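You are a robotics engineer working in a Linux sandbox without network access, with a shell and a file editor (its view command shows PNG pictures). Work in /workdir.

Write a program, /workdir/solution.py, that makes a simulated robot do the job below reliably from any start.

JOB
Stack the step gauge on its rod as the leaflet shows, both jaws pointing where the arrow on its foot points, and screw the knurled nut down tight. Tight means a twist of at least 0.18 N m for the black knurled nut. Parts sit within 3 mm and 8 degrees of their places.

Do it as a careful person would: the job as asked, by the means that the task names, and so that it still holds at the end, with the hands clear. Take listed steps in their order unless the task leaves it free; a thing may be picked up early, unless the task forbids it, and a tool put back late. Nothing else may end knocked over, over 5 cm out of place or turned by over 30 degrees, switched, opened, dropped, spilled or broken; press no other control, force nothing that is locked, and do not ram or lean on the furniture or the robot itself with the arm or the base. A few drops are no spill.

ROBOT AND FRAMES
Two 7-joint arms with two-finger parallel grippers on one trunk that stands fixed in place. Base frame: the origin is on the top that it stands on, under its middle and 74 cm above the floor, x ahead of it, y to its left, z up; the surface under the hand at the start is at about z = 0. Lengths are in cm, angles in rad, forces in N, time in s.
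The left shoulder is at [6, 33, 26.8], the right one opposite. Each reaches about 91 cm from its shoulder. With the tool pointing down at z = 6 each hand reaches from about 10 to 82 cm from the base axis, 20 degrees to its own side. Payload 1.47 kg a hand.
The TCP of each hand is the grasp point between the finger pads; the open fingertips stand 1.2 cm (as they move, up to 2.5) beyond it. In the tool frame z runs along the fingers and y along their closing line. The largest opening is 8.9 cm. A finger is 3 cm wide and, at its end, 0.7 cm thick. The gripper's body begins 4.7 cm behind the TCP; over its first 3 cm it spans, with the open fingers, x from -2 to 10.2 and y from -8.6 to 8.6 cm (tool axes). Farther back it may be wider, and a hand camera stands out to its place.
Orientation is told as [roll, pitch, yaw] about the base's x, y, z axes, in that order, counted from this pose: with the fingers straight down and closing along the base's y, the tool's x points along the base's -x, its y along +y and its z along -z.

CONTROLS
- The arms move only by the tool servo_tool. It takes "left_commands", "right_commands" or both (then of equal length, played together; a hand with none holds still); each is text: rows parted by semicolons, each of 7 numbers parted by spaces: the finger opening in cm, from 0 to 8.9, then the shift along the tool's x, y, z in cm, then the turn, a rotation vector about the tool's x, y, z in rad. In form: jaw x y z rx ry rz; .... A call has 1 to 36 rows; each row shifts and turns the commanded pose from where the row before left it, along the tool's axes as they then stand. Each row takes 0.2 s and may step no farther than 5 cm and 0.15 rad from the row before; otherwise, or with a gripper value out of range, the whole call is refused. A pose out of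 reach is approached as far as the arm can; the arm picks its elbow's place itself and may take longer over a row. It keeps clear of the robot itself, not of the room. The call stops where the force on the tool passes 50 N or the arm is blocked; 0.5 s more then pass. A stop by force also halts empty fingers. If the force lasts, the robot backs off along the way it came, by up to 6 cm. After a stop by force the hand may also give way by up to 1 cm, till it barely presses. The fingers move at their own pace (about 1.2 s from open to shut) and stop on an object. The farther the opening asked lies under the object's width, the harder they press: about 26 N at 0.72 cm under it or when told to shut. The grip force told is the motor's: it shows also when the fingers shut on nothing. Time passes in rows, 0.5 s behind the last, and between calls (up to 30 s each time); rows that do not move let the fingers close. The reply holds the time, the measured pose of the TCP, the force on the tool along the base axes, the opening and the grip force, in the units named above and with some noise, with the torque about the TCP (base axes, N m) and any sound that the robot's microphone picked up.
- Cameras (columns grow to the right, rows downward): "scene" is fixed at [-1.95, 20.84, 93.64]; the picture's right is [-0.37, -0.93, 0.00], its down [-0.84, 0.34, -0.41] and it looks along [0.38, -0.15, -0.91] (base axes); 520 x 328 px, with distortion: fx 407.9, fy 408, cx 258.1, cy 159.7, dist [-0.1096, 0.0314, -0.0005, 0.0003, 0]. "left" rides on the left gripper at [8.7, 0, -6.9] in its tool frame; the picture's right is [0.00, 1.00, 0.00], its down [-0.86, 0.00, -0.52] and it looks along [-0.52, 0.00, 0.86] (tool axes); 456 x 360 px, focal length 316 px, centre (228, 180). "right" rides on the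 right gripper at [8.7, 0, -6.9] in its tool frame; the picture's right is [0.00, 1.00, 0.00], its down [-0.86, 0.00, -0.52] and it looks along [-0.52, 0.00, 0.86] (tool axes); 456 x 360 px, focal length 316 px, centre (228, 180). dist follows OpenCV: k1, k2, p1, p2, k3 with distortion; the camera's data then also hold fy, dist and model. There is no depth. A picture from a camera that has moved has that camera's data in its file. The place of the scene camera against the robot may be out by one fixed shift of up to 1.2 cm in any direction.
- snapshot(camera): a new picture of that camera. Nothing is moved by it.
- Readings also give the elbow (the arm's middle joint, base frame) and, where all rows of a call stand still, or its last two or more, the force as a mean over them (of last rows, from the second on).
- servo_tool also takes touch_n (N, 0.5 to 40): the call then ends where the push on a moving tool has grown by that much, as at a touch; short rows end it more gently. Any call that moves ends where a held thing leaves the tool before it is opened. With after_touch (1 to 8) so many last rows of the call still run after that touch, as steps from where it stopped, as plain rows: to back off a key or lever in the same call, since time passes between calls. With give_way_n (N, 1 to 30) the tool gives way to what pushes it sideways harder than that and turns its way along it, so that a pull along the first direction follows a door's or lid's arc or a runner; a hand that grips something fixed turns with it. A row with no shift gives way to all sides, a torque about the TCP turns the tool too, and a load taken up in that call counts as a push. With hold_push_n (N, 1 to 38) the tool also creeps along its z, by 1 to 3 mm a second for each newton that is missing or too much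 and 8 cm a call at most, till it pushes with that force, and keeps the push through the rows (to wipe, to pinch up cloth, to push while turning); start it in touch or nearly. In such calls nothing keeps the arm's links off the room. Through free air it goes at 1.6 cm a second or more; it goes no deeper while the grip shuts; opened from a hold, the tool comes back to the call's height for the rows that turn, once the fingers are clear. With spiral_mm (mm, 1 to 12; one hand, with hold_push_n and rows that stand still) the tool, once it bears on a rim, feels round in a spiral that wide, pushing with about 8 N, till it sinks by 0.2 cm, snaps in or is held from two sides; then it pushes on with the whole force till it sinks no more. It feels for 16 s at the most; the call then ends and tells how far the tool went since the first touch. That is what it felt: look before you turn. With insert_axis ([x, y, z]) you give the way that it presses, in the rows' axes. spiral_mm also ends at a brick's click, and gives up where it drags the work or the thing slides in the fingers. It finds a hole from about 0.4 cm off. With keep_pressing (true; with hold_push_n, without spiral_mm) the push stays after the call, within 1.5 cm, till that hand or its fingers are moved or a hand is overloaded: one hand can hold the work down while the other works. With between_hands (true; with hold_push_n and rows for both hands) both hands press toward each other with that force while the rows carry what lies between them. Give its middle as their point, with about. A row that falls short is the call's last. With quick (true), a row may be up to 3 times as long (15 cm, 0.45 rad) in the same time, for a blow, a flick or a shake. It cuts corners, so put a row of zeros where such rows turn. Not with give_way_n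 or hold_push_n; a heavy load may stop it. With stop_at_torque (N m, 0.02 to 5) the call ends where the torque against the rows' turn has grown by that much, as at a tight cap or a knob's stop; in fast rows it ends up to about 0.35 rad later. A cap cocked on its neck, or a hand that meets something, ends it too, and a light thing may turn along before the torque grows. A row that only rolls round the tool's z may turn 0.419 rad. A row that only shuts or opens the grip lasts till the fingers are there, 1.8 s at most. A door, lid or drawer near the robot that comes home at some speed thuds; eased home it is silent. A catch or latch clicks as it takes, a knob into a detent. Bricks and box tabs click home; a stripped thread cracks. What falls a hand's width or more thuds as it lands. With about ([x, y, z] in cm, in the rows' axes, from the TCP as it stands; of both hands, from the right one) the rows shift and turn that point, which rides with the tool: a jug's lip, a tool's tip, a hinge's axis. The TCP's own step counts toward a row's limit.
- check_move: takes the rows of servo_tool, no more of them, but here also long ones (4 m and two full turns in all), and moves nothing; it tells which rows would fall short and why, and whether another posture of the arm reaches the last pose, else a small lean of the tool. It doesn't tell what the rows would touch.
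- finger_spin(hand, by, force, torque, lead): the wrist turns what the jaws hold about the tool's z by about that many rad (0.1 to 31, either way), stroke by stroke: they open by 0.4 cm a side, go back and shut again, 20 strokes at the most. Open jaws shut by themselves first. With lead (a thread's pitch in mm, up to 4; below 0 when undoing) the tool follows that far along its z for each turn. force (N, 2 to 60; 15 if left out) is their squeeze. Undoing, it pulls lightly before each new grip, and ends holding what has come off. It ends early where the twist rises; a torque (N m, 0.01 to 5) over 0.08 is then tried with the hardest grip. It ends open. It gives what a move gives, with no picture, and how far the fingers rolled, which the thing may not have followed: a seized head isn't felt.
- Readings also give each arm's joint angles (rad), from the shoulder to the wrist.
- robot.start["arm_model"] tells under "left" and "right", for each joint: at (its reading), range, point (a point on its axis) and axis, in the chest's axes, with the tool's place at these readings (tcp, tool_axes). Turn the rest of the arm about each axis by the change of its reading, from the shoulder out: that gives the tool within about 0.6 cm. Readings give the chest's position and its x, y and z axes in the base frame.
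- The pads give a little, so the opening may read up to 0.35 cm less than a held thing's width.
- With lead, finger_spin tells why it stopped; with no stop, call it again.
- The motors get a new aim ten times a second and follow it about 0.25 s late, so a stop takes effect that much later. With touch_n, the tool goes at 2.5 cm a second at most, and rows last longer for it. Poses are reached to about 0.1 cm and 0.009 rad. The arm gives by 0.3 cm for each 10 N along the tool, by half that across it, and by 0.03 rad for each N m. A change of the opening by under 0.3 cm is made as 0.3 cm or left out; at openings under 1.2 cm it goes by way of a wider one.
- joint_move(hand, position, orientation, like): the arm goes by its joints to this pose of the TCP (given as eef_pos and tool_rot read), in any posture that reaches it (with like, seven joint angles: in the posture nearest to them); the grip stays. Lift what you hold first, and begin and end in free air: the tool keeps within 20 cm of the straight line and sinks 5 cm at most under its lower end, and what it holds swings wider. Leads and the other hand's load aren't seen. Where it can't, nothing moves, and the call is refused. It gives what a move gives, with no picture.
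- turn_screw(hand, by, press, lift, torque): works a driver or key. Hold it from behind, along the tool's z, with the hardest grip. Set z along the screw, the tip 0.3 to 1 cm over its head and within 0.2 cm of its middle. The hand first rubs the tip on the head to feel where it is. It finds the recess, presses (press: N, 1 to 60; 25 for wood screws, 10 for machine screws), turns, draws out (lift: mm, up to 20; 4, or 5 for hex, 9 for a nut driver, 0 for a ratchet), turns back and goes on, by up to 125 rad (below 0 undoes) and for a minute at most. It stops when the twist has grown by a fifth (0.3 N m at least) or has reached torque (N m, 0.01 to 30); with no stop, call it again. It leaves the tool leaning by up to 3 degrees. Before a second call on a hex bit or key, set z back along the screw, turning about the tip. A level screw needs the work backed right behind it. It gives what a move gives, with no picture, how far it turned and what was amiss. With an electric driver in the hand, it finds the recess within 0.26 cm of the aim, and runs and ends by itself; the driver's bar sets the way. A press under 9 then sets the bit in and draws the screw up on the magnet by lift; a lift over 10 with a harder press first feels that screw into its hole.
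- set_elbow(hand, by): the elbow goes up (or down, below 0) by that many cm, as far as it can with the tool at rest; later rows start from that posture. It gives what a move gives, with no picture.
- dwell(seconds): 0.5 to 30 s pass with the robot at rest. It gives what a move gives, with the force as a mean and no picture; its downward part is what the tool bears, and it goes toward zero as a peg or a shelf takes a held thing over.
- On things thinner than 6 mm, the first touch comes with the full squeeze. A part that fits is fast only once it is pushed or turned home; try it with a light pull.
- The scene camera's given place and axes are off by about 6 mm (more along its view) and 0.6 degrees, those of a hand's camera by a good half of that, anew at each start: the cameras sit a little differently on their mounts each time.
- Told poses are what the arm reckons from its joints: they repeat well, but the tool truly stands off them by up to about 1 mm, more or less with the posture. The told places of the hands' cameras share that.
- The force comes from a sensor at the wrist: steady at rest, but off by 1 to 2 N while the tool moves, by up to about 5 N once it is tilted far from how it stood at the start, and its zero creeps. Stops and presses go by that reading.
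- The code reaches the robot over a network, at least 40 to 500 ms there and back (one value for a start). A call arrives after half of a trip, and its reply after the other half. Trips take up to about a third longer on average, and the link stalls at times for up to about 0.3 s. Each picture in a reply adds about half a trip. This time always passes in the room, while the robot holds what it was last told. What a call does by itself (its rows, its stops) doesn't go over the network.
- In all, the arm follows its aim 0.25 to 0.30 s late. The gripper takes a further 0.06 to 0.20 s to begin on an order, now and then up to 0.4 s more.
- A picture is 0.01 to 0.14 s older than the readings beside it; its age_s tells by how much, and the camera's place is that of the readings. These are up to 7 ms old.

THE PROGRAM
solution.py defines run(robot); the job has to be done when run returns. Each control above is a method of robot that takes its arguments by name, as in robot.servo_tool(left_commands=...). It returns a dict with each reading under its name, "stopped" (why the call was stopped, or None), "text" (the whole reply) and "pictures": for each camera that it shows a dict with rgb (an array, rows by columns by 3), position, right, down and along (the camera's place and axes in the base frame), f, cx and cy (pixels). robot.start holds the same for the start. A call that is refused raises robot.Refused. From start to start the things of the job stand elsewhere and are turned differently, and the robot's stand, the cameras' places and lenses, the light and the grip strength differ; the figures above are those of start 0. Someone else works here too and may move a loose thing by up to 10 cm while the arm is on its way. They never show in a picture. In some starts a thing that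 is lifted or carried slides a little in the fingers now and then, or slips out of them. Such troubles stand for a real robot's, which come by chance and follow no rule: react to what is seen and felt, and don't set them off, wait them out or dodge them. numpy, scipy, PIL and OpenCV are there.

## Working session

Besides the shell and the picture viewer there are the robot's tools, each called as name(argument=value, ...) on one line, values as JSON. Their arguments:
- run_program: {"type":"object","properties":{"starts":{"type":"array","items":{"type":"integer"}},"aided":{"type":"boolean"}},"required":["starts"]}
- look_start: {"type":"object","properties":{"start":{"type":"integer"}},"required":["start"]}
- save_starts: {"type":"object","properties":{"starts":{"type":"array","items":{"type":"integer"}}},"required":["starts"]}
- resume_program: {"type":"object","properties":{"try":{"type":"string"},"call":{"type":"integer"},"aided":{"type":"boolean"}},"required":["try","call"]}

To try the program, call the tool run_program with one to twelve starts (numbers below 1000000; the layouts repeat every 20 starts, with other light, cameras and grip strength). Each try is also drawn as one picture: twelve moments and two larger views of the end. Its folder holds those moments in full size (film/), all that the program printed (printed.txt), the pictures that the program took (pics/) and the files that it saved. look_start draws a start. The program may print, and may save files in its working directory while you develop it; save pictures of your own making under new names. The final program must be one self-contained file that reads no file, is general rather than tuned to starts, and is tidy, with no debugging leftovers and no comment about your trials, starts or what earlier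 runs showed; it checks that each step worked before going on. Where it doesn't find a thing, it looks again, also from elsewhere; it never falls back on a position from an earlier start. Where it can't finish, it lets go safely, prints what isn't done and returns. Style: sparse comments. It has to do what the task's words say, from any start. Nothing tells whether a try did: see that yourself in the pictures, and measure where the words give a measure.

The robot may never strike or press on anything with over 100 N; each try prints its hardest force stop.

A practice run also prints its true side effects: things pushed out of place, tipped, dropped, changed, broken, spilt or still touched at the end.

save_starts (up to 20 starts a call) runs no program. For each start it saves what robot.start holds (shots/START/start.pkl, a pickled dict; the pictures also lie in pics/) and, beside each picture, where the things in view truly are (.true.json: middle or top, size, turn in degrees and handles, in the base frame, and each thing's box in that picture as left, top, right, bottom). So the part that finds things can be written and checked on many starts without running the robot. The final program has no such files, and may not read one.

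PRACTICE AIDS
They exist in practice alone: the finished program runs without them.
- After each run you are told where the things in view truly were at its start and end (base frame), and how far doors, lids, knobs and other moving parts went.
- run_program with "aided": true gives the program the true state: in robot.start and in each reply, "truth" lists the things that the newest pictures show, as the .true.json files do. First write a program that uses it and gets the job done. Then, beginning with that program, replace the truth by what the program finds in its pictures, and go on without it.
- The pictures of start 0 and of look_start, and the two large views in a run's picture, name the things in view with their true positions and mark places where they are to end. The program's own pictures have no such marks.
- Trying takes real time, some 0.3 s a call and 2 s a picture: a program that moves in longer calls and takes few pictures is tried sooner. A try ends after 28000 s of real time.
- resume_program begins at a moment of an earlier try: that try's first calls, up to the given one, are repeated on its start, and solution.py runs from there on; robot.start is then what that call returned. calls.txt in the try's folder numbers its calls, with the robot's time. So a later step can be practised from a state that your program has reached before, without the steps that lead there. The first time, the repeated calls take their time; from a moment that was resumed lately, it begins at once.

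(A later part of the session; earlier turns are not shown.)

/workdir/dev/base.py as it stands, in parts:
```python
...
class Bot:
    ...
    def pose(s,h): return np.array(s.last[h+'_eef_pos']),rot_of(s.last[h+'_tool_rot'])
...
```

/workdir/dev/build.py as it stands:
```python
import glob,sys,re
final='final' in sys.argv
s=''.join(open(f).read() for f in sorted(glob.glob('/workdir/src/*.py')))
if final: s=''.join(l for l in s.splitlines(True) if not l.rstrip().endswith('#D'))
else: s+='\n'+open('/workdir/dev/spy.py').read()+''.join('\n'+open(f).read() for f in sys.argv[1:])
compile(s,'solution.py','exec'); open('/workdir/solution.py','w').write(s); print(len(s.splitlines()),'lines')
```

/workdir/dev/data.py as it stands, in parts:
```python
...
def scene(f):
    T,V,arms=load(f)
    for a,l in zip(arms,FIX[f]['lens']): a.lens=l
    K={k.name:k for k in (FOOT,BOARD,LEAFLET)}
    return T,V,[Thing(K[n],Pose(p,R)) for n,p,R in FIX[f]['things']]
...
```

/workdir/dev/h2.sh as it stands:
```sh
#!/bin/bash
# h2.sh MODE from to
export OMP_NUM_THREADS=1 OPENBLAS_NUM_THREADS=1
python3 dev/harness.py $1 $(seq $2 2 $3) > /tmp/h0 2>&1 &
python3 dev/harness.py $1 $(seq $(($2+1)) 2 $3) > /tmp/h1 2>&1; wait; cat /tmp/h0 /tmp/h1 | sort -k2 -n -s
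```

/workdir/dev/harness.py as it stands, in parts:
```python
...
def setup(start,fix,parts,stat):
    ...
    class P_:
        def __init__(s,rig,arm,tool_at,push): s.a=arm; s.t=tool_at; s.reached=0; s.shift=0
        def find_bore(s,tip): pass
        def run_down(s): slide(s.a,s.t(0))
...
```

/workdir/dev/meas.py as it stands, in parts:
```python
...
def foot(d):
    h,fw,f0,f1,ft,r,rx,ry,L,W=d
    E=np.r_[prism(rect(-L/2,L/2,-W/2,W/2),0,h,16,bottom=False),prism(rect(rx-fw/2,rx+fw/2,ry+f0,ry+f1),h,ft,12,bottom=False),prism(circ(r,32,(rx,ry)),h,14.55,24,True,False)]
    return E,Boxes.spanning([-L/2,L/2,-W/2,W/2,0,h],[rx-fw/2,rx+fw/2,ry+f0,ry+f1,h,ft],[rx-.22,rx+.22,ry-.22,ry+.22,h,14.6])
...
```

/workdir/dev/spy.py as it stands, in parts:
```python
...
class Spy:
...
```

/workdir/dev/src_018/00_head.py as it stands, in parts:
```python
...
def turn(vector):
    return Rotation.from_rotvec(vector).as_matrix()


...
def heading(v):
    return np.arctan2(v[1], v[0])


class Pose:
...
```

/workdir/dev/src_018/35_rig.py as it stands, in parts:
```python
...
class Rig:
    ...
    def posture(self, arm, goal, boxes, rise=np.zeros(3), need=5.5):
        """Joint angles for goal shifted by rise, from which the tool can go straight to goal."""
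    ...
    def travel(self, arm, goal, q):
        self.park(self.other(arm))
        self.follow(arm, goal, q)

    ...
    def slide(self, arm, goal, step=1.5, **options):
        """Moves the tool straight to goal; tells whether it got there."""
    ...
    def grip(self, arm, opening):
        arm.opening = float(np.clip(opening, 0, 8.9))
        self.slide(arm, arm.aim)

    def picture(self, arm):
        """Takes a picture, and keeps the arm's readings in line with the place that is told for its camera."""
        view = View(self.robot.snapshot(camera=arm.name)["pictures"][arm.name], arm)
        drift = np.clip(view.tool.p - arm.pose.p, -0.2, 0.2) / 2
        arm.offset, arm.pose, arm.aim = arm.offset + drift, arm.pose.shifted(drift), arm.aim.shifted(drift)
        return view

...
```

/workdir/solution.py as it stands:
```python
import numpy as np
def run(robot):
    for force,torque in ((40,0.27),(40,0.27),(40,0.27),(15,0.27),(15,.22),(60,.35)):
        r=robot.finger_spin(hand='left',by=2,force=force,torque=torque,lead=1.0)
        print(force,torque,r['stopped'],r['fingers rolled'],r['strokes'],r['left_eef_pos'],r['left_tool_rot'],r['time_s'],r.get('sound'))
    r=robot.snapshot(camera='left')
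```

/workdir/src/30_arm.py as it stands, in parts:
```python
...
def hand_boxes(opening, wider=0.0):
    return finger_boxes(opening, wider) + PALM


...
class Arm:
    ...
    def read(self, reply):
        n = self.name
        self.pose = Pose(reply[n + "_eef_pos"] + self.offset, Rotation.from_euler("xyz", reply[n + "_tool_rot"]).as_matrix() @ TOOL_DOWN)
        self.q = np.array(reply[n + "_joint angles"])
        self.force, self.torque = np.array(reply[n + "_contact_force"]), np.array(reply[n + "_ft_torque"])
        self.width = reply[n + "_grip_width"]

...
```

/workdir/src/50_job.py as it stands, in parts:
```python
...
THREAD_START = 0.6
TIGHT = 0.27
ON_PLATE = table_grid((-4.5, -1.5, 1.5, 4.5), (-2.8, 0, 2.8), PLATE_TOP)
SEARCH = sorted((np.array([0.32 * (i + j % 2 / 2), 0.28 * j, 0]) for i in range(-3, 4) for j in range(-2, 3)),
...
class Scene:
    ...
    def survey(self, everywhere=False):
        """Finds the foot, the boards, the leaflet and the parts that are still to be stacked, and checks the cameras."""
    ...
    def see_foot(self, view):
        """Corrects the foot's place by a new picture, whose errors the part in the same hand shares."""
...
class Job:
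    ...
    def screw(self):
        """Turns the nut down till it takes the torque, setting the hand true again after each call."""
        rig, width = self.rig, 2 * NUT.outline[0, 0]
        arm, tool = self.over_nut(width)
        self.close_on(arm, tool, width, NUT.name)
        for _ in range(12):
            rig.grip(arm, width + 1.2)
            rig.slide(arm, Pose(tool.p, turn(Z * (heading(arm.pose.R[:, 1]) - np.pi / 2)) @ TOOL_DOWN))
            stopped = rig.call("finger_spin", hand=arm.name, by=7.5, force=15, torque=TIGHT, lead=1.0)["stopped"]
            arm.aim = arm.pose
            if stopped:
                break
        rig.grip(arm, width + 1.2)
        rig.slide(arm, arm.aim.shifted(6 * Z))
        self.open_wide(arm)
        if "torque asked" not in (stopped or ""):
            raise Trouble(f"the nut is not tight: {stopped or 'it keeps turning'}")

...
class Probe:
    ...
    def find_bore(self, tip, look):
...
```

resume_program(try="018_start220", call=699, aided=true)

```text
start 220: the program ran to its end; ended at 1161 s after 7 calls; force stops 0; side effects: none; picture: runs/020_start220/film.png
truly, at the start (base frame, cm): step gauge foot middle [34.2, 10.4, 7.3], turned -112.0 degrees; tall steel stacking block middle [42.8, 42.4, 1.2], turned -14.0 degrees; measuring jaw middle [42.2, -16.3, 0.5], turned 94.0 degrees; white ceramic stacking block middle [33.7, 36.4, 2.8], turned -25.0 degrees; grey carbide stacking block middle [43.6, 25.3, 2.3], turned 70.0 degrees; measuring jaw middle [26.8, -10.4, 2.3], turned -85.0 degrees; short steel stacking block middle [39.6, 32.4, 2.6], turned -138.0 degrees; blue thrust collar middle [31.5, -7.3, 2.3], turned 97.0 degrees; black knurled nut middle [33.0, -19.4, 2.6],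 turned -156.0 degrees; step gauge leaflet middle [59.0, 9.9, 13.3], turned -88.0 degrees; beige step gauge board middle [31.5, -12.5, 0.9], turned -85.0 degrees; grey step gauge board middle [37.2, 30.3, 0.9], turned -77.0 degrees
truly, at the end (base frame, cm): step gauge foot middle [34.2, 10.4, 7.3], turned -112.0 degrees; tall steel stacking block middle [34.2, 10.4, 3.7], turned -112.0 degrees; measuring jaw middle [34.9, 12.2, 5.7], turned -112.0 degrees; white ceramic stacking block middle [34.1, 10.4, 7.2], turned 68.0 degrees; grey carbide stacking block middle [34.1, 10.4, 8.7], turned 68.0 degrees; measuring jaw middle [34.9, 12.2, 9.7], turned -112.0 degrees; short steel stacking block middle [34.1, 10.4, 10.9], turned 158.0 degrees; blue thrust collar middle [34.2, 10.4, 12.2], turned -178.0 degrees; black knurled nut middle [34.2, 10.4, 13.5], turned -79.0 degrees; grey step gauge board middle [37.2, 30.3, 0.9], turned -77.0 degrees; step gauge leaflet middle [59.0, 9.9, 13.3], turned -88.0 degrees; beige step gauge board middle [31.5, -12.5, 0.9], turned -85.0 degrees; yellow polishing cloth middle [10.0, -63.3, 1.9], its own corners [[4.5, -63.5, 0.1], [10.0, -71.5, 0.1], [15.1, -71.2, 0.5], [8.9, -49.4, 0.1]], 27% lying open
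40 0.27 the twist at the wrist rose to the torque asked for 0.646 2 [34.23, 10.38, 15.56] [0.015, 0.007, 1.604] 1068.0 None
40 0.27 the twist at the wrist rose to the torque asked for 0.017 2 [34.22, 10.43, 15.57] [0.012, 0.007, 1.559] 1080.7 None
40 0.27 None 2.007 3 [34.25, 10.45, 15.54] [0.007, 0.014, 0.621] 1098.7 None
15 0.27 None 2.007 3 [34.26, 10.44, 15.5] [0.003, 0.01, 0.744] 1122.6 None
15 0.22 the twist at the wrist rose to the torque asked for 0.017 2 [34.25, 10.47, 15.49] [0.004, 0.01, 0.461] 1135.5 None
60 0.35 None 2.007 3 [34.22, 10.46, 15.4] [0.005, 0.012, 0.579] 1160.7 None
```

```bash
cd /workdir; python3 - <<'E'
def sub(p,a,b):
    s=open(p).read(); assert s.count(a)==1,(p,a,s.count(a)); open(p,'w').write(s.replace(a,b))
J='src/50_job.py'
sub(J,"TIGHT = 0.27\n","TORQUES = 7 * [0.27] + 7 * [0.22]  # a weak grip may slip short of the first\n")
sub(J,"        for _ in range(12):\n            rig.grip(arm, width + 1.2)","        for torque in TORQUES:\n            rig.grip(arm, width + 1.2)")
sub(J,"torque=TIGHT","torque=torque")
sub('dev/harness.py',"def find_bore(s,tip): pass","def find_bore(s,*a): pass")
E
time dev/h2.sh given 0 17 | cut -c1-260; python3 dev/build.py
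```

```text
given 0 6s {'way': 1786, 'jumps': 113, 'carry': 299, 't follow': 1} |30L60. |jawR-0. |20L-20. |10L-0. |jawR0 L0 |jawR0. |15L-0. |colR0. |nutR0. ok
given 1 14s {'way': 2079, 'jumps': 144, 'carry': 380, 't follow': 2} |30R20. |jawR-0. |20L-30 L60 |20L0. |10L0. |jawR-0. |15L30. |colR14 L60 |colR-0. |nutR40 L40 |nutR-10 L60 |nutR0. ok
given 2 13s {'way': 2293, 'jumps': 135, 'carry': 379, 't follow': 2} |30L30. |jawR0. |20L60. |10L49. |jawR0. |15L-0. |colR0. |nutR30 L30 |nutL50 L-20 |nutR20. ok
given 3 7s {'way': 1924, 'jumps': 111, 'carry': 244, 't follow': 2} |30R60. |jawR-0. |20L-20. |10L10. |jawR49 L0 |jawR-0. |15L0. |colL0. |nutR0. ok
given 4 10s {'way': 2126, 'jumps': 131, 'carry': 414, 't follow': 2} |30L-30 L60 |30L20. |jawR-0. |20L19. |10L0. |jawR4. |15L30. |colR-0 L60 |colR-0. |nutR0. ok
given 5 8s {'way': 1930, 'jumps': 120, 'carry': 346, 't follow': 2} |30L20. |jawL-0. |20L-20. |10L0. |jawR-0. |15L-0. |colR10 L60 |colR-0. |nutR0. ok
given 6 8s {'way': 1920, 'jumps': 116, 'carry': 285, 't follow': 2} |30L30. |jawR0. |20L60. |10L10. |jawR-10. |15L-0. |colR0. |nutR8. ok
given 7 18s {'way': 2144, 'jumps': 133, 'carry': 532, 't follow': 2} |30L30 L30 |30L20. |jawR20 L20 |jawR-0. |20L20. |10L30 L-30 |10L-0. |jawR0 L10 |jawR-0. |15L30. |colR-0. |nutR0. ok
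given 8 14s {'way': 2227, 'jumps': 135, 'carry': 461, 't follow': 2} |30L20. |jawL-0. |20L0. |10L-10. |jawR34 L40 |jawR0. |15L40 L-30 |15L-0. |colR0. |nutR27 L60 |nutR0. ok
given 9 9s {'way': 2130, 'jumps': 139, 'carry': 433, 't follow': 2} |30L-30 L60 |30L20. |jawR0. |20L-20. |10L10. |jawR0. |15L0. |colR10 L60 |colR0. |nutR-0 L0 |nutR-10 L60 |nutR-0. ok
given 10 10s {'way': 2201, 'jumps': 152, 'carry': 534, 't follow': 2} |30L30. |jawR0. |20L60. |10L60 L0 |10L0. |jawR14 L-10 |jawR-0. |15L50 L-20 |15L-0. |colR-0. |nutR10 L10 |nutR-10 L60 |nutR0. ok
given 11 14s {'way': 2013, 'jumps': 123, 'carry': 379, 't follow': 2} |30L60. |jawR0. |20L59. |10L10. |jawR-0. |15L30. |colR-0. |nutR39 L60 |nutR0. ok
given 12 8s {'way': 2123, 'jumps': 127, 'carry': 329, 't follow': 2} |30L30. |jawL0. |20L-20. |10L54. |jawR-0. |15L60. |colL10 L60 |colL-0. |nutR0. ok
given 13 6s {'way': 1542, 'jumps': 97, 'carry': 208, 't follow': 1} |30L30. |jawR-0. |20L-20. |10L0. |jawR7. |15L-0. |colR0. |nutR0. ok
given 14 38s {'way': 1900, 'jumps': 126, 'carry': 418, 't follow': 3} |30L-20. |jawR-20 L-20 |jawR0. |20L60. |10L0. |jawR11 L-10 |jawR10. |15R60. |colR10. |nutR30. ok
given 15 9s {'way': 1993, 'jumps': 128, 'carry': 422, 't follow': 2} |30L30. |jawR20 L20 |jawR-0. |20L-20. |10L-0. |jawR0. |15L-20 L60 |15L-0. |colR0. |nutR-0. ok
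given 16 9s {'way': 2135, 'jumps': 142, 'carry': 502, 't follow': 2} |30L30. |jawR-0. |20L-30 L60 |20L-20. |10L0. |jawR0. |15L50 L-30 |15L-0. |colR0. |nutR0 L60 |nutR-10 L60 |nutR0. ok
given 17 8s {'way': 2413, 'jumps': 144, 'carry': 504, 't follow': 2} |30L50 L-30 |30L20. |jawR0. |20L-10 L60 |20R-20. |10L10 L60 |10L-0. |jawR0. |15L60. |colR0. |nutR0. ok
1986 lines
real	1m58.458s
user	3m27.618s
sys	0m2.026s
```

```bash
cd /workdir; cat > dev/exp5.py <<'E'
def run(robot):
    robot=Spy(robot); job=Job(robot); rig=job.rig
    for arm in rig.arms: rig.slide(arm, Pose([34, arm.pose.p[1], 38], arm.pose.R), 3)
    job.scene.survey(); foot=job.scene.foot
    for flip,arm in itertools.product((0,np.pi),rig.arms[::-1]):
        R=turn(Z*(heading(foot.pose.R[:,1])+np.pi/2+flip))@TOOL_DOWN
        q=rig.posture(arm,Pose(foot.pose.p+7*Z,R),hand_boxes(8.9),14*Z,2.0)
        if q is not None: break
    rig.travel(arm,Pose(foot.pose.p+21*Z,R),q); job.scene.see_foot(rig.picture(arm))
    out=[]
    for x in (0,1.5,2.1,2.4,2.7,3.0,3.3,3.6,4,5,6,7,8,9,-1.5,-2.1,-2.4,-2.7,-3,-3.3,-3.6,-4):
        at=lambda z:Pose(foot.pose.p-x*R[:,0]+z*Z,R)
        rig.slide(arm,at(11.5)); ok=rig.slide(arm,at(6.8),.15,touch_n=2)
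        out.append((x,round(arm.pose.p[2]-14.6,2),ok,arm.force.tolist())); rig.slide(arm,at(11.5))
    for o in out: print(o)
    rig.slide(arm,at(21))
E
python3 dev/build.py dev/exp5.py
```

```text
2003 lines
```

run_program(starts=[213], aided=true)

```text
start 213: the program ran to its end; ended at 289 s after 106 calls; force stops 0; side effects: none; picture: runs/021_start213/film.png
truly, at the start (base frame, cm): step gauge foot middle [34.3, -1.9, 7.3], turned -172.0 degrees; tall steel stacking block middle [36.1, 11.1, 3.3], turned -28.0 degrees; measuring jaw middle [43.5, -12.8, 2.0], turned -25.0 degrees; white ceramic stacking block middle [26.0, 24.7, 2.8], turned -156.0 degrees; grey carbide stacking block middle [26.2, 10.7, 2.3], turned 5.0 degrees; measuring jaw middle [31.3, -16.4, 2.3], turned 164.0 degrees; short steel stacking block middle [37.1, 17.0, 2.6], turned -24.0 degrees; blue thrust collar middle [35.7, -26.9, 2.3], turned 66.0 degrees; black knurled nut middle [39.6, -19.9, 2.6], turned 73.0 degrees; grey step gauge board middle [30.6, 17.2, 0.9], turned -99.0 degrees; beige step gauge board middle [34.0, -19.8, 0.9], turned -97.0 degrees; step gauge leaflet middle [59.4, -5.0, 13.3], turned -91.0 degrees
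truly, at the end (base frame, cm): step gauge foot middle [34.3, -1.9, 7.3], turned -172.0 degrees; tall steel stacking block middle [36.1, 11.1, 3.3], turned -28.0 degrees; measuring jaw middle [43.5, -12.8, 2.0], turned -25.0 degrees; white ceramic stacking block middle [26.0, 24.7, 2.8], turned -156.0 degrees; grey carbide stacking block middle [26.2, 10.7, 2.3], turned 5.0 degrees; measuring jaw middle [31.3, -16.4, 2.3], turned 164.0 degrees; short steel stacking block middle [37.1, 17.0, 2.6], turned -24.0 degrees; blue thrust collar middle [35.7, -26.9, 2.3], turned 66.0 degrees; black knurled nut middle [39.6, -19.9, 2.6], turned 73.0 degrees; beige step gauge board middle [34.0, -19.8, 0.9], turned -97.0 degrees; grey step gauge board middle [30.6, 17.2, 0.9], turned -99.0 degrees; step gauge leaflet middle [59.4, -5.0, 13.3], turned -91.0 degrees
(0, -4.55, False, [-0.1, 0.2, 0.1])
(1.5, -4.55, False, [-1.0, -0.6, 0.9])
(2.1, -4.56, False, [-0.2, 0.4, -0.2])
(2.4, -4.53, False, [0.0, 0.5, 0.0])
(2.7, -4.55, False, [0.2, -0.2, 0.2])
(3.0, -4.62, False, [0.5, 0.2, 0.4])
(3.3, -7.84, False, [-0.3, -0.1, 0.6])
(3.6, -7.86, True, [0.0, 0.3, 0.4])
(4, -7.86, False, [0.3, 0.1, 0.3])
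(5, -7.93, True, [0.2, 0.1, 0.4])
(6, -7.97, True, [0.0, 0.3, 0.1])
(7, -8.07, True, [-0.3, 0.2, 0.0])
(8, -7.22, False, [-0.5, 0.0, 1.0])
(9, -6.65, False, [0.3, -0.1, 0.7])
(-1.5, -4.54, False, [-0.7, -0.5, 1.2])
(-2.1, -4.56, False, [-0.6, -0.7, 0.6])
(-2.4, -5.76, False, [-0.7, -0.3, 0.4])
(-2.7, -7.76, False, [-0.8, -0.4, 0.3])
(-3, -7.83, True, [-0.1, 0.1, 0.3])
(-3.3, -7.85, True, [0.3, 0.4, 0.7])
(-3.6, -8.01, True, [0.2, 0.5, 0.6])
(-4, -8.07, True, [0.1, 0.2, 0.3])
```

```bash
cd /workdir; python3 dev/build.py
```

```text
1986 lines
```

run_program(starts=[240,241,242,243,245,246,247,248,249,252,255,259], aided=true)

```text
start 240: the program ran to its end; ended at 116 s after 21 calls; force stops 0; side effects: none; picture: runs/022_start240/film.png
truly, at the start (base frame, cm): step gauge foot middle [34.2, 10.4, 7.3], turned -112.0 degrees; tall steel stacking block middle [42.8, 42.4, 1.2], turned -14.0 degrees; measuring jaw middle [42.2, -16.3, 0.5], turned 94.0 degrees; white ceramic stacking block middle [33.7, 36.4, 2.8], turned -25.0 degrees; grey carbide stacking block middle [43.6, 25.3, 2.3], turned 70.0 degrees; measuring jaw middle [26.8, -10.4, 2.3], turned -85.0 degrees; short steel stacking block middle [39.6, 32.4, 2.6], turned -138.0 degrees; blue thrust collar middle [31.5, -7.3, 2.3], turned 97.0 degrees; black knurled nut middle [33.0, -19.4, 2.6], turned -156.0 degrees; grey step gauge board middle [37.2, 30.3, 0.9], turned -77.0 degrees; beige step gauge board middle [31.5, -12.5, 0.9], turned -85.0 degrees; step gauge leaflet middle [59.0, 9.9, 13.3], turned -88.0 degrees
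truly, at the end (base frame, cm): step gauge foot middle [34.2, 10.4, 7.3], turned -112.0 degrees; tall steel stacking block middle [42.8, 42.4, 1.2], turned -14.0 degrees; measuring jaw middle [42.2, -16.3, 0.5], turned 94.0 degrees; white ceramic stacking block middle [33.7, 36.4, 2.8], turned -25.0 degrees; grey carbide stacking block middle [43.6, 25.3, 2.3], turned 70.0 degrees; measuring jaw middle [26.8, -10.4, 2.3], turned -85.0 degrees; short steel stacking block middle [39.6, 32.4, 2.6], turned -138.0 degrees; blue thrust collar middle [31.5, -7.3, 2.3], turned 97.0 degrees; black knurled nut middle [33.0, -19.4, 2.6], turned -156.0 degrees; yellow polishing cloth middle [10.0, -63.3, 1.9], its own corners [[4.5, -63.5, 0.1], [10.0, -71.5, 0.1], [15.1, -71.2, 0.5], [8.9, -49.4, 0.1]], 27% lying open; grey step gauge board middle [37.2, 30.3, 0.9], turned -77.0 degrees
Not done: the foot, the leaflet and the boards were not all found - still to be stacked: 30 mm steel block, jaw, 20 mm ceramic block, 10 mm carbide block, jaw, 15 mm steel block, collar, nut

start 241: the program ran to its end; ended at 1181 s after 607 calls; force stops 0; side effects: none; picture: runs/022_start241/film.png
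truly, at the start (base frame, cm): step gauge foot middle [26.7, 11.4, 7.3], turned 179.0 degrees; tall steel stacking block middle [28.4, 31.4, 3.3], turned -44.0 degrees; measuring jaw middle [35.1, -4.9, 2.3], turned 71.0 degrees; white ceramic stacking block middle [24.7, 37.9, 1.2], turned -162.0 degrees; grey carbide stacking block middle [31.9, 25.5, 2.3], turned 68.0 degrees; measuring jaw middle [26.6, -0.8, 2.3], turned -32.0 degrees; short steel stacking block middle [24.2, 24.1, 2.6], turned -170.0 degrees; blue thrust collar middle [22.2, -15.6, 1.2], turned -9.0 degrees; black knurled nut middle [17.1, -5.7, 1.4], turned -104.0 degrees; step gauge leaflet middle [51.6, 3.0, 13.3], turned -82.0 degrees; beige step gauge board middle [26.6, -7.5, 0.9], turned -105.0 degrees; grey step gauge board middle [23.6, 27.4, 0.9], turned -80.0 degrees
truly, at the end (base frame, cm): step gauge foot middle [26.7, 11.4, 7.3], turned 179.0 degrees; tall steel stacking block middle [26.7, 11.4, 3.7], turned 89.0 degrees; measuring jaw middle [28.6, 11.3, 5.7], turned 178.0 degrees; white ceramic stacking block middle [26.7, 11.4, 7.2], turned -91.0 degrees; grey carbide stacking block middle [26.7, 11.4, 8.7], turned 179.0 degrees; measuring jaw middle [28.7, 11.4, 9.7], turned 179.0 degrees; short steel stacking block middle [26.7, 11.4, 10.9], turned 89.0 degrees; blue thrust collar middle [26.7, 11.4, 12.2], turned 101.0 degrees; black knurled nut middle [26.7, 11.4, 13.5], turned -105.0 degrees; yellow polishing cloth middle [5.0, -63.3, 1.9], its own corners [[-0.5, -63.5, 0.1], [5.0, -71.5, 0.1], [10.1, -71.2, 0.5], [3.9, -49.4, 0.1]], 27% lying open

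start 242: the program ran to its end; ended at 1761 s after 893 calls; force stops 0; side effects: none; picture: runs/022_start242/film.png
truly, at the start (base frame, cm): step gauge foot middle [34.0, 1.3, 7.3], turned 5.0 degrees; tall steel stacking block middle [40.6, 29.3, 3.3], turned 43.0 degrees; measuring jaw middle [37.6, -11.1, 2.3], turned -73.0 degrees; white ceramic stacking block middle [44.6, 16.6, 1.2], turned 59.0 degrees; grey carbide stacking block middle [24.8, 14.1, 1.3], turned 51.0 degrees; measuring jaw middle [28.0, -10.9, 2.3], turned 99.0 degrees; short steel stacking block middle [34.7, 28.6, 2.5], turned -73.0 degrees; blue thrust collar middle [35.4, -23.7, 2.3], turned -101.0 degrees; black knurled nut middle [22.7, -20.1, 1.4], turned 79.0 degrees; step gauge leaflet middle [58.0, -4.9, 13.3], turned -96.0 degrees; beige step gauge board middle [34.6, -15.5, 0.9], turned -107.0 degrees; grey step gauge board middle [33.6, 22.6, 0.9], turned -93.0 degrees
truly, at the end (base frame, cm): step gauge foot middle [34.0, 1.3, 7.3], turned 5.0 degrees; tall steel stacking block middle [34.0, 1.2, 3.7], turned -85.0 degrees; measuring jaw middle [32.0, 1.1, 9.7], turned 5.0 degrees; white ceramic stacking block middle [34.0, 1.2, 7.2], turned 5.0 degrees; grey carbide stacking block middle [33.9, 1.3, 8.7], turned -86.0 degrees; measuring jaw middle [32.0, 1.1, 5.7], turned 5.0 degrees; short steel stacking block middle [34.0, 1.2, 10.9], turned 5.0 degrees; blue thrust collar middle [34.0, 1.3, 12.2], turned -108.0 degrees; black knurled nut middle [34.0, 1.3, 13.5], turned -89.0 degrees; yellow polishing cloth middle [10.0, -68.3, 1.9], its own corners [[4.5, -68.5, 0.1], [10.0, -76.5, 0.1], [15.1, -76.2, 0.5], [8.9, -54.4, 0.1]],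 27% lying open

start 243: the program ran to its end; ended at 888 s after 511 calls; force stops 0; side effects: none; picture: runs/022_start243/film.png
truly, at the start (base frame, cm): step gauge foot middle [34.2, -1.0, 7.3], turned -171.0 degrees; tall steel stacking block middle [42.8, 16.1, 1.2], turned 98.0 degrees; measuring jaw middle [41.9, -30.1, 1.3], turned 36.0 degrees; white ceramic stacking block middle [23.4, 18.1, 2.8], turned -148.0 degrees; grey carbide stacking block middle [34.4, 32.8, 0.5], turned 97.0 degrees; measuring jaw middle [31.2, -15.1, 2.3], turned -64.0 degrees; short steel stacking block middle [32.2, 21.4, 2.6], turned 41.0 degrees; blue thrust collar middle [24.6, -18.6, 2.3], turned 102.0 degrees; black knurled nut middle [32.7, -21.8, 2.6], turned 175.0 degrees; step gauge leaflet middle [55.1, -2.9, 13.3], turned -93.0 degrees; beige step gauge board middle [32.5, -22.4, 0.9], turned -84.0 degrees; grey step gauge board middle [30.9, 21.9, 0.9], turned -83.0 degrees
truly, at the end (base frame, cm): step gauge foot middle [34.2, -1.0, 7.3], turned -171.0 degrees; tall steel stacking block middle [34.2, -0.9, 3.7], turned -171.0 degrees; measuring jaw middle [36.1, -0.7, 9.7], turned -171.0 degrees; white ceramic stacking block middle [34.2, -1.0, 7.2], turned 9.0 degrees; measuring jaw middle [36.2, -0.7, 5.7], turned -172.0 degrees; short steel stacking block middle [34.2, -1.0, 10.9], turned 9.0 degrees; blue thrust collar middle [34.2, -1.0, 12.2], turned 22.0 degrees; black knurled nut middle [34.2, -1.0, 13.5], turned 153.0 degrees; yellow polishing cloth middle [10.0, -73.3, 1.9], its own corners [[4.5, -73.5, 0.1], [10.0, -81.5, 0.1], [15.1, -81.2, 0.5], [8.9, -59.4, 0.1]], 27% lying open

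start 245: the program ran to its end; ended at 908 s after 529 calls; force stops 0; side effects: none; picture: runs/022_start245/film.png
truly, at the start (base frame, cm): step gauge foot middle [26.1, 4.4, 7.3], turned 124.0 degrees; tall steel stacking block middle [27.1, 26.3, 3.3], turned -26.0 degrees; measuring jaw middle [34.2, -26.6, 2.3], turned 70.0 degrees; white ceramic stacking block middle [25.8, 31.3, 2.8], turned 155.0 degrees; grey carbide stacking block middle [33.8, 28.1, 2.3], turned -8.0 degrees; measuring jaw middle [28.7, -11.5, 2.3], turned 146.0 degrees; short steel stacking block middle [39.4, 32.5, 2.6], turned 31.0 degrees; blue thrust collar middle [24.7, -22.3, 1.1], turned 86.0 degrees; black knurled nut middle [40.9, -25.1, 2.6], turned -57.0 degrees; grey step gauge board middle [32.2, 26.6, 0.9], turned -84.0 degrees; step gauge leaflet middle [59.2, 7.9, 13.3], turned -94.0 degrees; beige step gauge board middle [35.1, -18.7, 0.9], turned -102.0 degrees
truly, at the end (base frame, cm): step gauge foot middle [26.1, 4.4, 7.3], turned 124.0 degrees; tall steel stacking block middle [26.1, 4.4, 3.7], turned 34.0 degrees; measuring jaw middle [27.2, 2.8, 9.7], turned 124.0 degrees; white ceramic stacking block middle [26.1, 4.4, 7.2], turned -146.0 degrees; grey carbide stacking block middle [26.1, 4.4, 8.7], turned 34.0 degrees; measuring jaw middle [27.2, 2.8, 5.7], turned 124.0 degrees; short steel stacking block middle [26.1, 4.4, 10.9], turned 124.0 degrees; blue thrust collar middle [26.1, 4.4, 12.2], turned -79.0 degrees; black knurled nut middle [26.1, 4.4, 13.5], turned 63.0 degrees; yellow polishing cloth middle [10.0, -68.3, 1.9], its own corners [[4.5, -68.5, 0.1], [10.0, -76.5, 0.1], [15.1, -76.2, 0.5], [8.9, -54.4,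 0.1]], 27% lying open

start 246: the program ran to its end; ended at 996 s after 509 calls; force stops 0; side effects: none; picture: runs/022_start246/film.png
truly, at the start (base frame, cm): step gauge foot middle [31.6, 7.2, 7.3], turned 25.0 degrees; tall steel stacking block middle [30.9, 23.0, 3.3], turned -165.0 degrees; measuring jaw middle [38.1, -8.1, 2.3], turned 148.0 degrees; white ceramic stacking block middle [18.7, 36.2, 1.2], turned 99.0 degrees; grey carbide stacking block middle [29.5, 28.8, 2.3], turned -23.0 degrees; measuring jaw middle [47.0, -7.8, 0.5], turned -94.0 degrees; short steel stacking block middle [36.6, 28.9, 2.6], turned 72.0 degrees; blue thrust collar middle [43.9, -17.8, 2.3], turned -83.0 degrees; black knurled nut middle [28.4, -20.0, 2.6], turned 75.0 degrees; beige step gauge board middle [36.0, -11.9, 0.9], turned -90.0 degrees; step gauge leaflet middle [51.7, 19.3, 13.3], turned -93.0 degrees; grey step gauge board middle [29.3, 30.3, 0.9], turned -86.0 degrees
truly, at the end (base frame, cm): step gauge foot middle [31.6, 7.2, 7.3], turned 25.0 degrees; tall steel stacking block middle [31.6, 7.2, 3.7], turned 115.0 degrees; measuring jaw middle [29.8, 6.4, 5.7], turned 25.0 degrees; white ceramic stacking block middle [31.6, 7.2, 7.2], turned -155.0 degrees; grey carbide stacking block middle [31.6, 7.2, 8.7], turned 115.0 degrees; measuring jaw middle [29.8, 6.4, 9.7], turned 24.0 degrees; short steel stacking block middle [31.6, 7.2, 10.9], turned 25.0 degrees; blue thrust collar middle [31.6, 7.2, 12.2], turned 148.0 degrees; black knurled nut middle [31.6, 7.2, 13.5], turned -64.0 degrees; yellow polishing cloth middle [10.0, -63.3, 1.9], its own corners [[4.5, -63.5, 0.1], [10.0, -71.5, 0.1], [15.1, -71.2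, 0.5], [8.9, -49.4, 0.1]], 27% lying open

start 247: the program ran to its end; ended at 1355 s after 673 calls; force stops 0; side effects: none; picture: runs/022_start247/film.png
truly, at the start (base frame, cm): step gauge foot middle [21.2, 2.8, 7.3], turned -111.0 degrees; tall steel stacking block middle [29.0, 29.5, 3.3], turned -167.0 degrees; measuring jaw middle [36.4, -22.5, 1.5], turned 110.0 degrees; white ceramic stacking block middle [20.4, 29.7, 2.8], turned -51.0 degrees; grey carbide stacking block middle [27.0, 16.0, 1.2], turned -111.0 degrees; measuring jaw middle [24.2, -24.4, 0.5], turned -175.0 degrees; short steel stacking block middle [38.4, 27.6, 0.8], turned 113.0 degrees; blue thrust collar middle [27.0, -13.8, 2.3], turned 116.0 degrees; black knurled nut middle [32.7, -11.3, 2.6], turned -101.0 degrees; step gauge leaflet middle [50.1, 10.2, 13.3], turned -89.0 degrees; grey step gauge board middle [27.4, 25.1, 0.9], turned -87.0 degrees; beige step gauge board middle [26.8, -15.0, 0.9], turned -86.0 degrees
truly, at the end (base frame, cm): step gauge foot middle [21.2, 2.8, 7.3], turned -111.0 degrees; tall steel stacking block middle [21.2, 2.9, 3.7], turned 159.0 degrees; measuring jaw middle [21.9, 4.6, 9.7], turned -112.0 degrees; white ceramic stacking block middle [21.2, 2.8, 7.2], turned 69.0 degrees; grey carbide stacking block middle [21.2, 2.8, 8.7], turned 159.0 degrees; measuring jaw middle [22.0, 4.6, 5.7], turned -112.0 degrees; short steel stacking block middle [21.2, 2.8, 10.9], turned -22.0 degrees; blue thrust collar middle [21.2, 2.8, 12.2], turned 131.0 degrees; black knurled nut middle [21.2, 2.8, 13.5], turned 64.0 degrees; yellow polishing cloth middle [5.0, -68.3, 1.9], its own corners [[-0.5, -68.5, 0.1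], [5.0, -76.5, 0.1], [10.1, -76.2, 0.5], [3.9, -54.4, 0.1]], 27% lying open

start 248: the program ran to its end; ended at 1485 s after 749 calls; force stops 0; side effects: none; picture: runs/022_start248/film.png
truly, at the start (base frame, cm): step gauge foot middle [29.4, 2.1, 7.3], turned -132.0 degrees; tall steel stacking block middle [29.7, 28.2, 3.3], turned 13.0 degrees; measuring jaw middle [30.3, -24.1, 2.3], turned -144.0 degrees; white ceramic stacking block middle [21.3, 18.3, 1.9], turned -120.0 degrees; grey carbide stacking block middle [32.0, 34.4, 2.3], turned -57.0 degrees; measuring jaw middle [19.7, -19.1, 1.9], turned 173.0 degrees; short steel stacking block middle [39.6, 23.6, 1.2], turned 62.0 degrees; blue thrust collar middle [29.3, -14.2, 2.3], turned 33.0 degrees; black knurled nut middle [19.0, -25.3, 1.3], turned 87.0 degrees; step gauge leaflet middle [52.1, -3.9, 13.3], turned -97.0 degrees; grey step gauge board middle [29.0, 26.7, 0.9], turned -77.0 degrees; beige step gauge board middle [28.8, -17.9, 0.9], turned -94.0 degrees
truly, at the end (base frame, cm): step gauge foot middle [29.4, 2.1, 7.3], turned -132.0 degrees; tall steel stacking block middle [29.4, 2.2, 3.7], turned -43.0 degrees; measuring jaw middle [30.7, 3.6, 5.7], turned -133.0 degrees; white ceramic stacking block middle [29.4, 2.1, 7.2], turned 138.0 degrees; grey carbide stacking block middle [29.4, 2.2, 8.7], turned -43.0 degrees; measuring jaw middle [30.7, 3.6, 9.7], turned -132.0 degrees; short steel stacking block middle [29.4, 2.1, 10.9], turned 138.0 degrees; blue thrust collar middle [29.3, 2.2, 12.2], turned -76.0 degrees; black knurled nut middle [29.4, 2.1, 13.5], turned 74.0 degrees; yellow polishing cloth middle [5.1, -68.3, 1.9], its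 own corners [[-0.5, -68.5, 0.1], [5.0, -76.5, 0.1], [10.1, -76.2, 0.5], [4.0, -54.4, 0.1]], 27% lying open

start 249: the program ran to its end; ended at 1249 s after 632 calls; force stops 0; side effects: none; picture: runs/022_start249/film.png
truly, at the start (base frame, cm): step gauge foot middle [30.3, 9.1, 7.3], turned -97.0 degrees; tall steel stacking block middle [39.8, 30.2, 1.2], turned 7.0 degrees; measuring jaw middle [40.2, -16.3, 2.3], turned 74.0 degrees; white ceramic stacking block middle [26.5, 20.6, 2.8], turned 35.0 degrees; grey carbide stacking block middle [33.1, 26.4, 2.3], turned -66.0 degrees; measuring jaw middle [35.9, -9.1, 2.3], turned -87.0 degrees; short steel stacking block middle [35.6, 19.1, 2.6], turned 143.0 degrees; blue thrust collar middle [24.4, -10.5, 1.1], turned 79.0 degrees; black knurled nut middle [28.2, -1.4, 1.4], turned 167.0 degrees; step gauge leaflet middle [56.3, 5.8, 13.3], turned -95.0 degrees; beige step gauge board middle [32.8, -12.1, 0.9], turned -98.0 degrees; grey step gauge board middle [30.0, 26.6, 0.9], turned -86.0 degrees
truly, at the end (base frame, cm): step gauge foot middle [30.3, 9.1, 7.3], turned -97.0 degrees; tall steel stacking block middle [30.3, 9.1, 3.7], turned 83.0 degrees; measuring jaw middle [30.5, 11.0, 9.7], turned -97.0 degrees; white ceramic stacking block middle [30.3, 9.1, 7.2], turned 173.0 degrees; grey carbide stacking block middle [30.3, 9.1, 8.7], turned -7.0 degrees; measuring jaw middle [30.5, 11.0, 5.7], turned -96.0 degrees; short steel stacking block middle [30.3, 9.1, 10.9], turned 83.0 degrees; blue thrust collar middle [30.3, 9.1, 12.2], turned -93.0 degrees; black knurled nut middle [30.3, 9.1, 13.5], turned -173.0 degrees; yellow polishing cloth middle [10.0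, -63.3, 1.9], its own corners [[4.5, -63.5, 0.1], [10.0, -71.5, 0.1], [15.1, -71.2, 0.5], [8.9, -49.4, 0.1]], 27% lying open

start 252: the program ran to its end; ended at 2057 s after 1179 calls; force stops 0; side effects: none; picture: runs/022_start252/film.png
truly, at the start (base frame, cm): step gauge foot middle [27.1, -7.1, 7.3], turned 173.0 degrees; tall steel stacking block middle [19.5, 15.8, 3.3], turned 166.0 degrees; measuring jaw middle [32.7, -17.1, 2.3], turned -124.0 degrees; white ceramic stacking block middle [30.6, 4.5, 1.0], turned -177.0 degrees; grey carbide stacking block middle [34.9, 9.0, 1.3], turned 21.0 degrees; measuring jaw middle [24.9, -24.6, 2.3], turned -107.0 degrees; short steel stacking block middle [35.0, 19.6, 1.2], turned 116.0 degrees; blue thrust collar middle [31.2, -33.6, 1.1], turned -171.0 degrees; black knurled nut middle [35.6, -23.1, 2.6], turned 42.0 degrees; step gauge leaflet middle [53.8, -16.6, 13.3], turned -91.0 degrees; grey step gauge board middle [25.6, 16.8, 0.9], turned -82.0 degrees; beige step gauge board middle [31.5, -24.8, 0.9], turned -80.0 degrees
truly, at the end (base frame, cm): step gauge foot middle [27.2, -7.0, 7.3], turned 175.0 degrees; tall steel stacking block middle [27.2, -6.9, 3.7], turned -95.0 degrees; measuring jaw middle [29.1, -7.2, 9.7], turned 174.0 degrees; white ceramic stacking block middle [27.2, -6.9, 7.2], turned -95.0 degrees; grey carbide stacking block middle [27.2, -7.0, 8.7], turned -5.0 degrees; measuring jaw middle [29.1, -7.2, 5.7], turned 175.0 degrees; short steel stacking block middle [27.1, -7.0, 10.9], turned -5.0 degrees; blue thrust collar middle [27.2, -7.0, 12.2], turned 98.0 degrees; black knurled nut middle [27.2, -7.0, 13.5], turned 133.0 degrees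; yellow polishing cloth middle [5.0, -78.3, 1.9], its own corners [[-0.5, -78.5, 0.1], [5.0, -86.5, 0.1], [10.1, -86.2, 0.5], [3.9, -64.4, 0.1]], 27% lying open

start 255: the program ran to its end; ended at 1075 s after 540 calls; force stops 0; side effects: none; picture: runs/022_start255/film.png
truly, at the start (base frame, cm): step gauge foot middle [30.1, -0.2, 7.3], turned -90.0 degrees; tall steel stacking block middle [41.8, 24.9, 1.2], turned -146.0 degrees; measuring jaw middle [40.1, -22.0, 2.3], turned -48.0 degrees; white ceramic stacking block middle [23.3, 22.9, 2.8], turned -113.0 degrees; grey carbide stacking block middle [37.9, 11.5, 1.2], turned -143.0 degrees; measuring jaw middle [32.3, -14.2, 2.3], turned -150.0 degrees; short steel stacking block middle [32.9, 21.2, 2.6], turned -55.0 degrees; blue thrust collar middle [39.2, -27.9, 2.3], turned -136.0 degrees; black knurled nut middle [28.1, -31.2, 0.8], turned 112.0 degrees; beige step gauge board middle [35.3, -23.9, 0.9], turned -113.0 degrees; grey step gauge board middle [31.4, 19.4, 0.9], turned -68.0 degrees; step gauge leaflet middle [59.4, 0.3, 13.3], turned -89.0 degrees
truly, at the end (base frame, cm): step gauge foot middle [30.1, -0.2, 7.3], turned -90.0 degrees; tall steel stacking block middle [30.1, -0.2, 3.7], turned -180.0 degrees; measuring jaw middle [30.0, 1.7, 5.7], turned -90.0 degrees; white ceramic stacking block middle [30.1, -0.2, 7.2], turned 90.0 degrees; measuring jaw middle [30.0, 1.7, 9.7], turned -89.0 degrees; short steel stacking block middle [30.0, -0.3, 10.9], turned 0.0 degrees; black knurled nut middle [30.1, -0.2, 13.5], turned 95.0 degrees; yellow polishing cloth middle [10.0, -73.3, 1.9], its own corners [[4.5, -73.5, 0.1], [10.0, -81.5, 0.1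], [15.1, -81.2, 0.5], [8.9, -59.4, 0.1]], 27% lying open

start 259: the program ran to its end; ended at 884 s after 478 calls; force stops 0; side effects: none; picture: runs/022_start259/film.png
truly, at the start (base frame, cm): step gauge foot middle [35.5, -6.0, 7.3], turned 14.0 degrees; tall steel stacking block middle [33.6, 19.0, 3.3], turned -86.0 degrees; measuring jaw middle [38.1, -24.3, 2.3], turned -40.0 degrees; white ceramic stacking block middle [38.6, 14.7, 2.8], turned -26.0 degrees; grey carbide stacking block middle [23.5, 9.0, 0.5], turned 50.0 degrees; measuring jaw middle [32.3, -17.5, 2.3], turned 72.0 degrees; short steel stacking block middle [40.8, 6.8, 0.8], turned 165.0 degrees; blue thrust collar middle [40.0, -30.2, 2.3], turned 159.0 degrees; black knurled nut middle [25.7, -27.2, 2.6], turned 9.0 degrees; beige step gauge board middle [32.9, -24.7, 0.9], turned -97.0 degrees; step gauge leaflet middle [58.0, -1.8, 13.3], turned -97.0 degrees; grey step gauge board middle [33.2, 17.4, 0.9], turned -97.0 degrees
truly, at the end (base frame, cm): step gauge foot middle [35.5, -6.0, 7.3], turned 14.0 degrees; measuring jaw middle [33.6, -6.5, 9.7], turned 15.0 degrees; measuring jaw middle [33.6, -6.5, 5.7], turned 15.0 degrees; short steel stacking block middle [35.5, -6.0, 10.9], turned -166.0 degrees; blue thrust collar middle [35.4, -6.0, 12.2], turned -59.0 degrees; black knurled nut middle [35.5, -6.0, 13.5], turned -92.0 degrees; yellow polishing cloth middle [10.0, -78.3, 1.9], its own corners [[4.5, -78.5, 0.1], [10.0, -86.5, 0.1], [15.1, -86.2, 0.5], [8.9, -64.4, 0.1]], 27% lying open
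```

```bash
cd /workdir; ls; wc -l src/*.py; grep -n fixtures runs/022_start240/log.txt | head -20; ls runs/022_start240 runs/022_start240/pics
```

```text
dev
pics
runs
shots
solution.py
src
start0
v
   129 src/00_head.py
   152 src/10_shapes.py
   216 src/20_view.py
   247 src/22_find.py
   150 src/30_arm.py
   215 src/35_rig.py
   268 src/40_plan.py
   556 src/50_job.py
  1933 total
runs/022_start240:
calls.txt
film
film.png
log.txt
pics
printed.txt
solution.py
views.pkl

runs/022_start240/pics:
000_left.json
000_left.png
000_right.json
000_right.png
000_scene.json
000_scene.png
```

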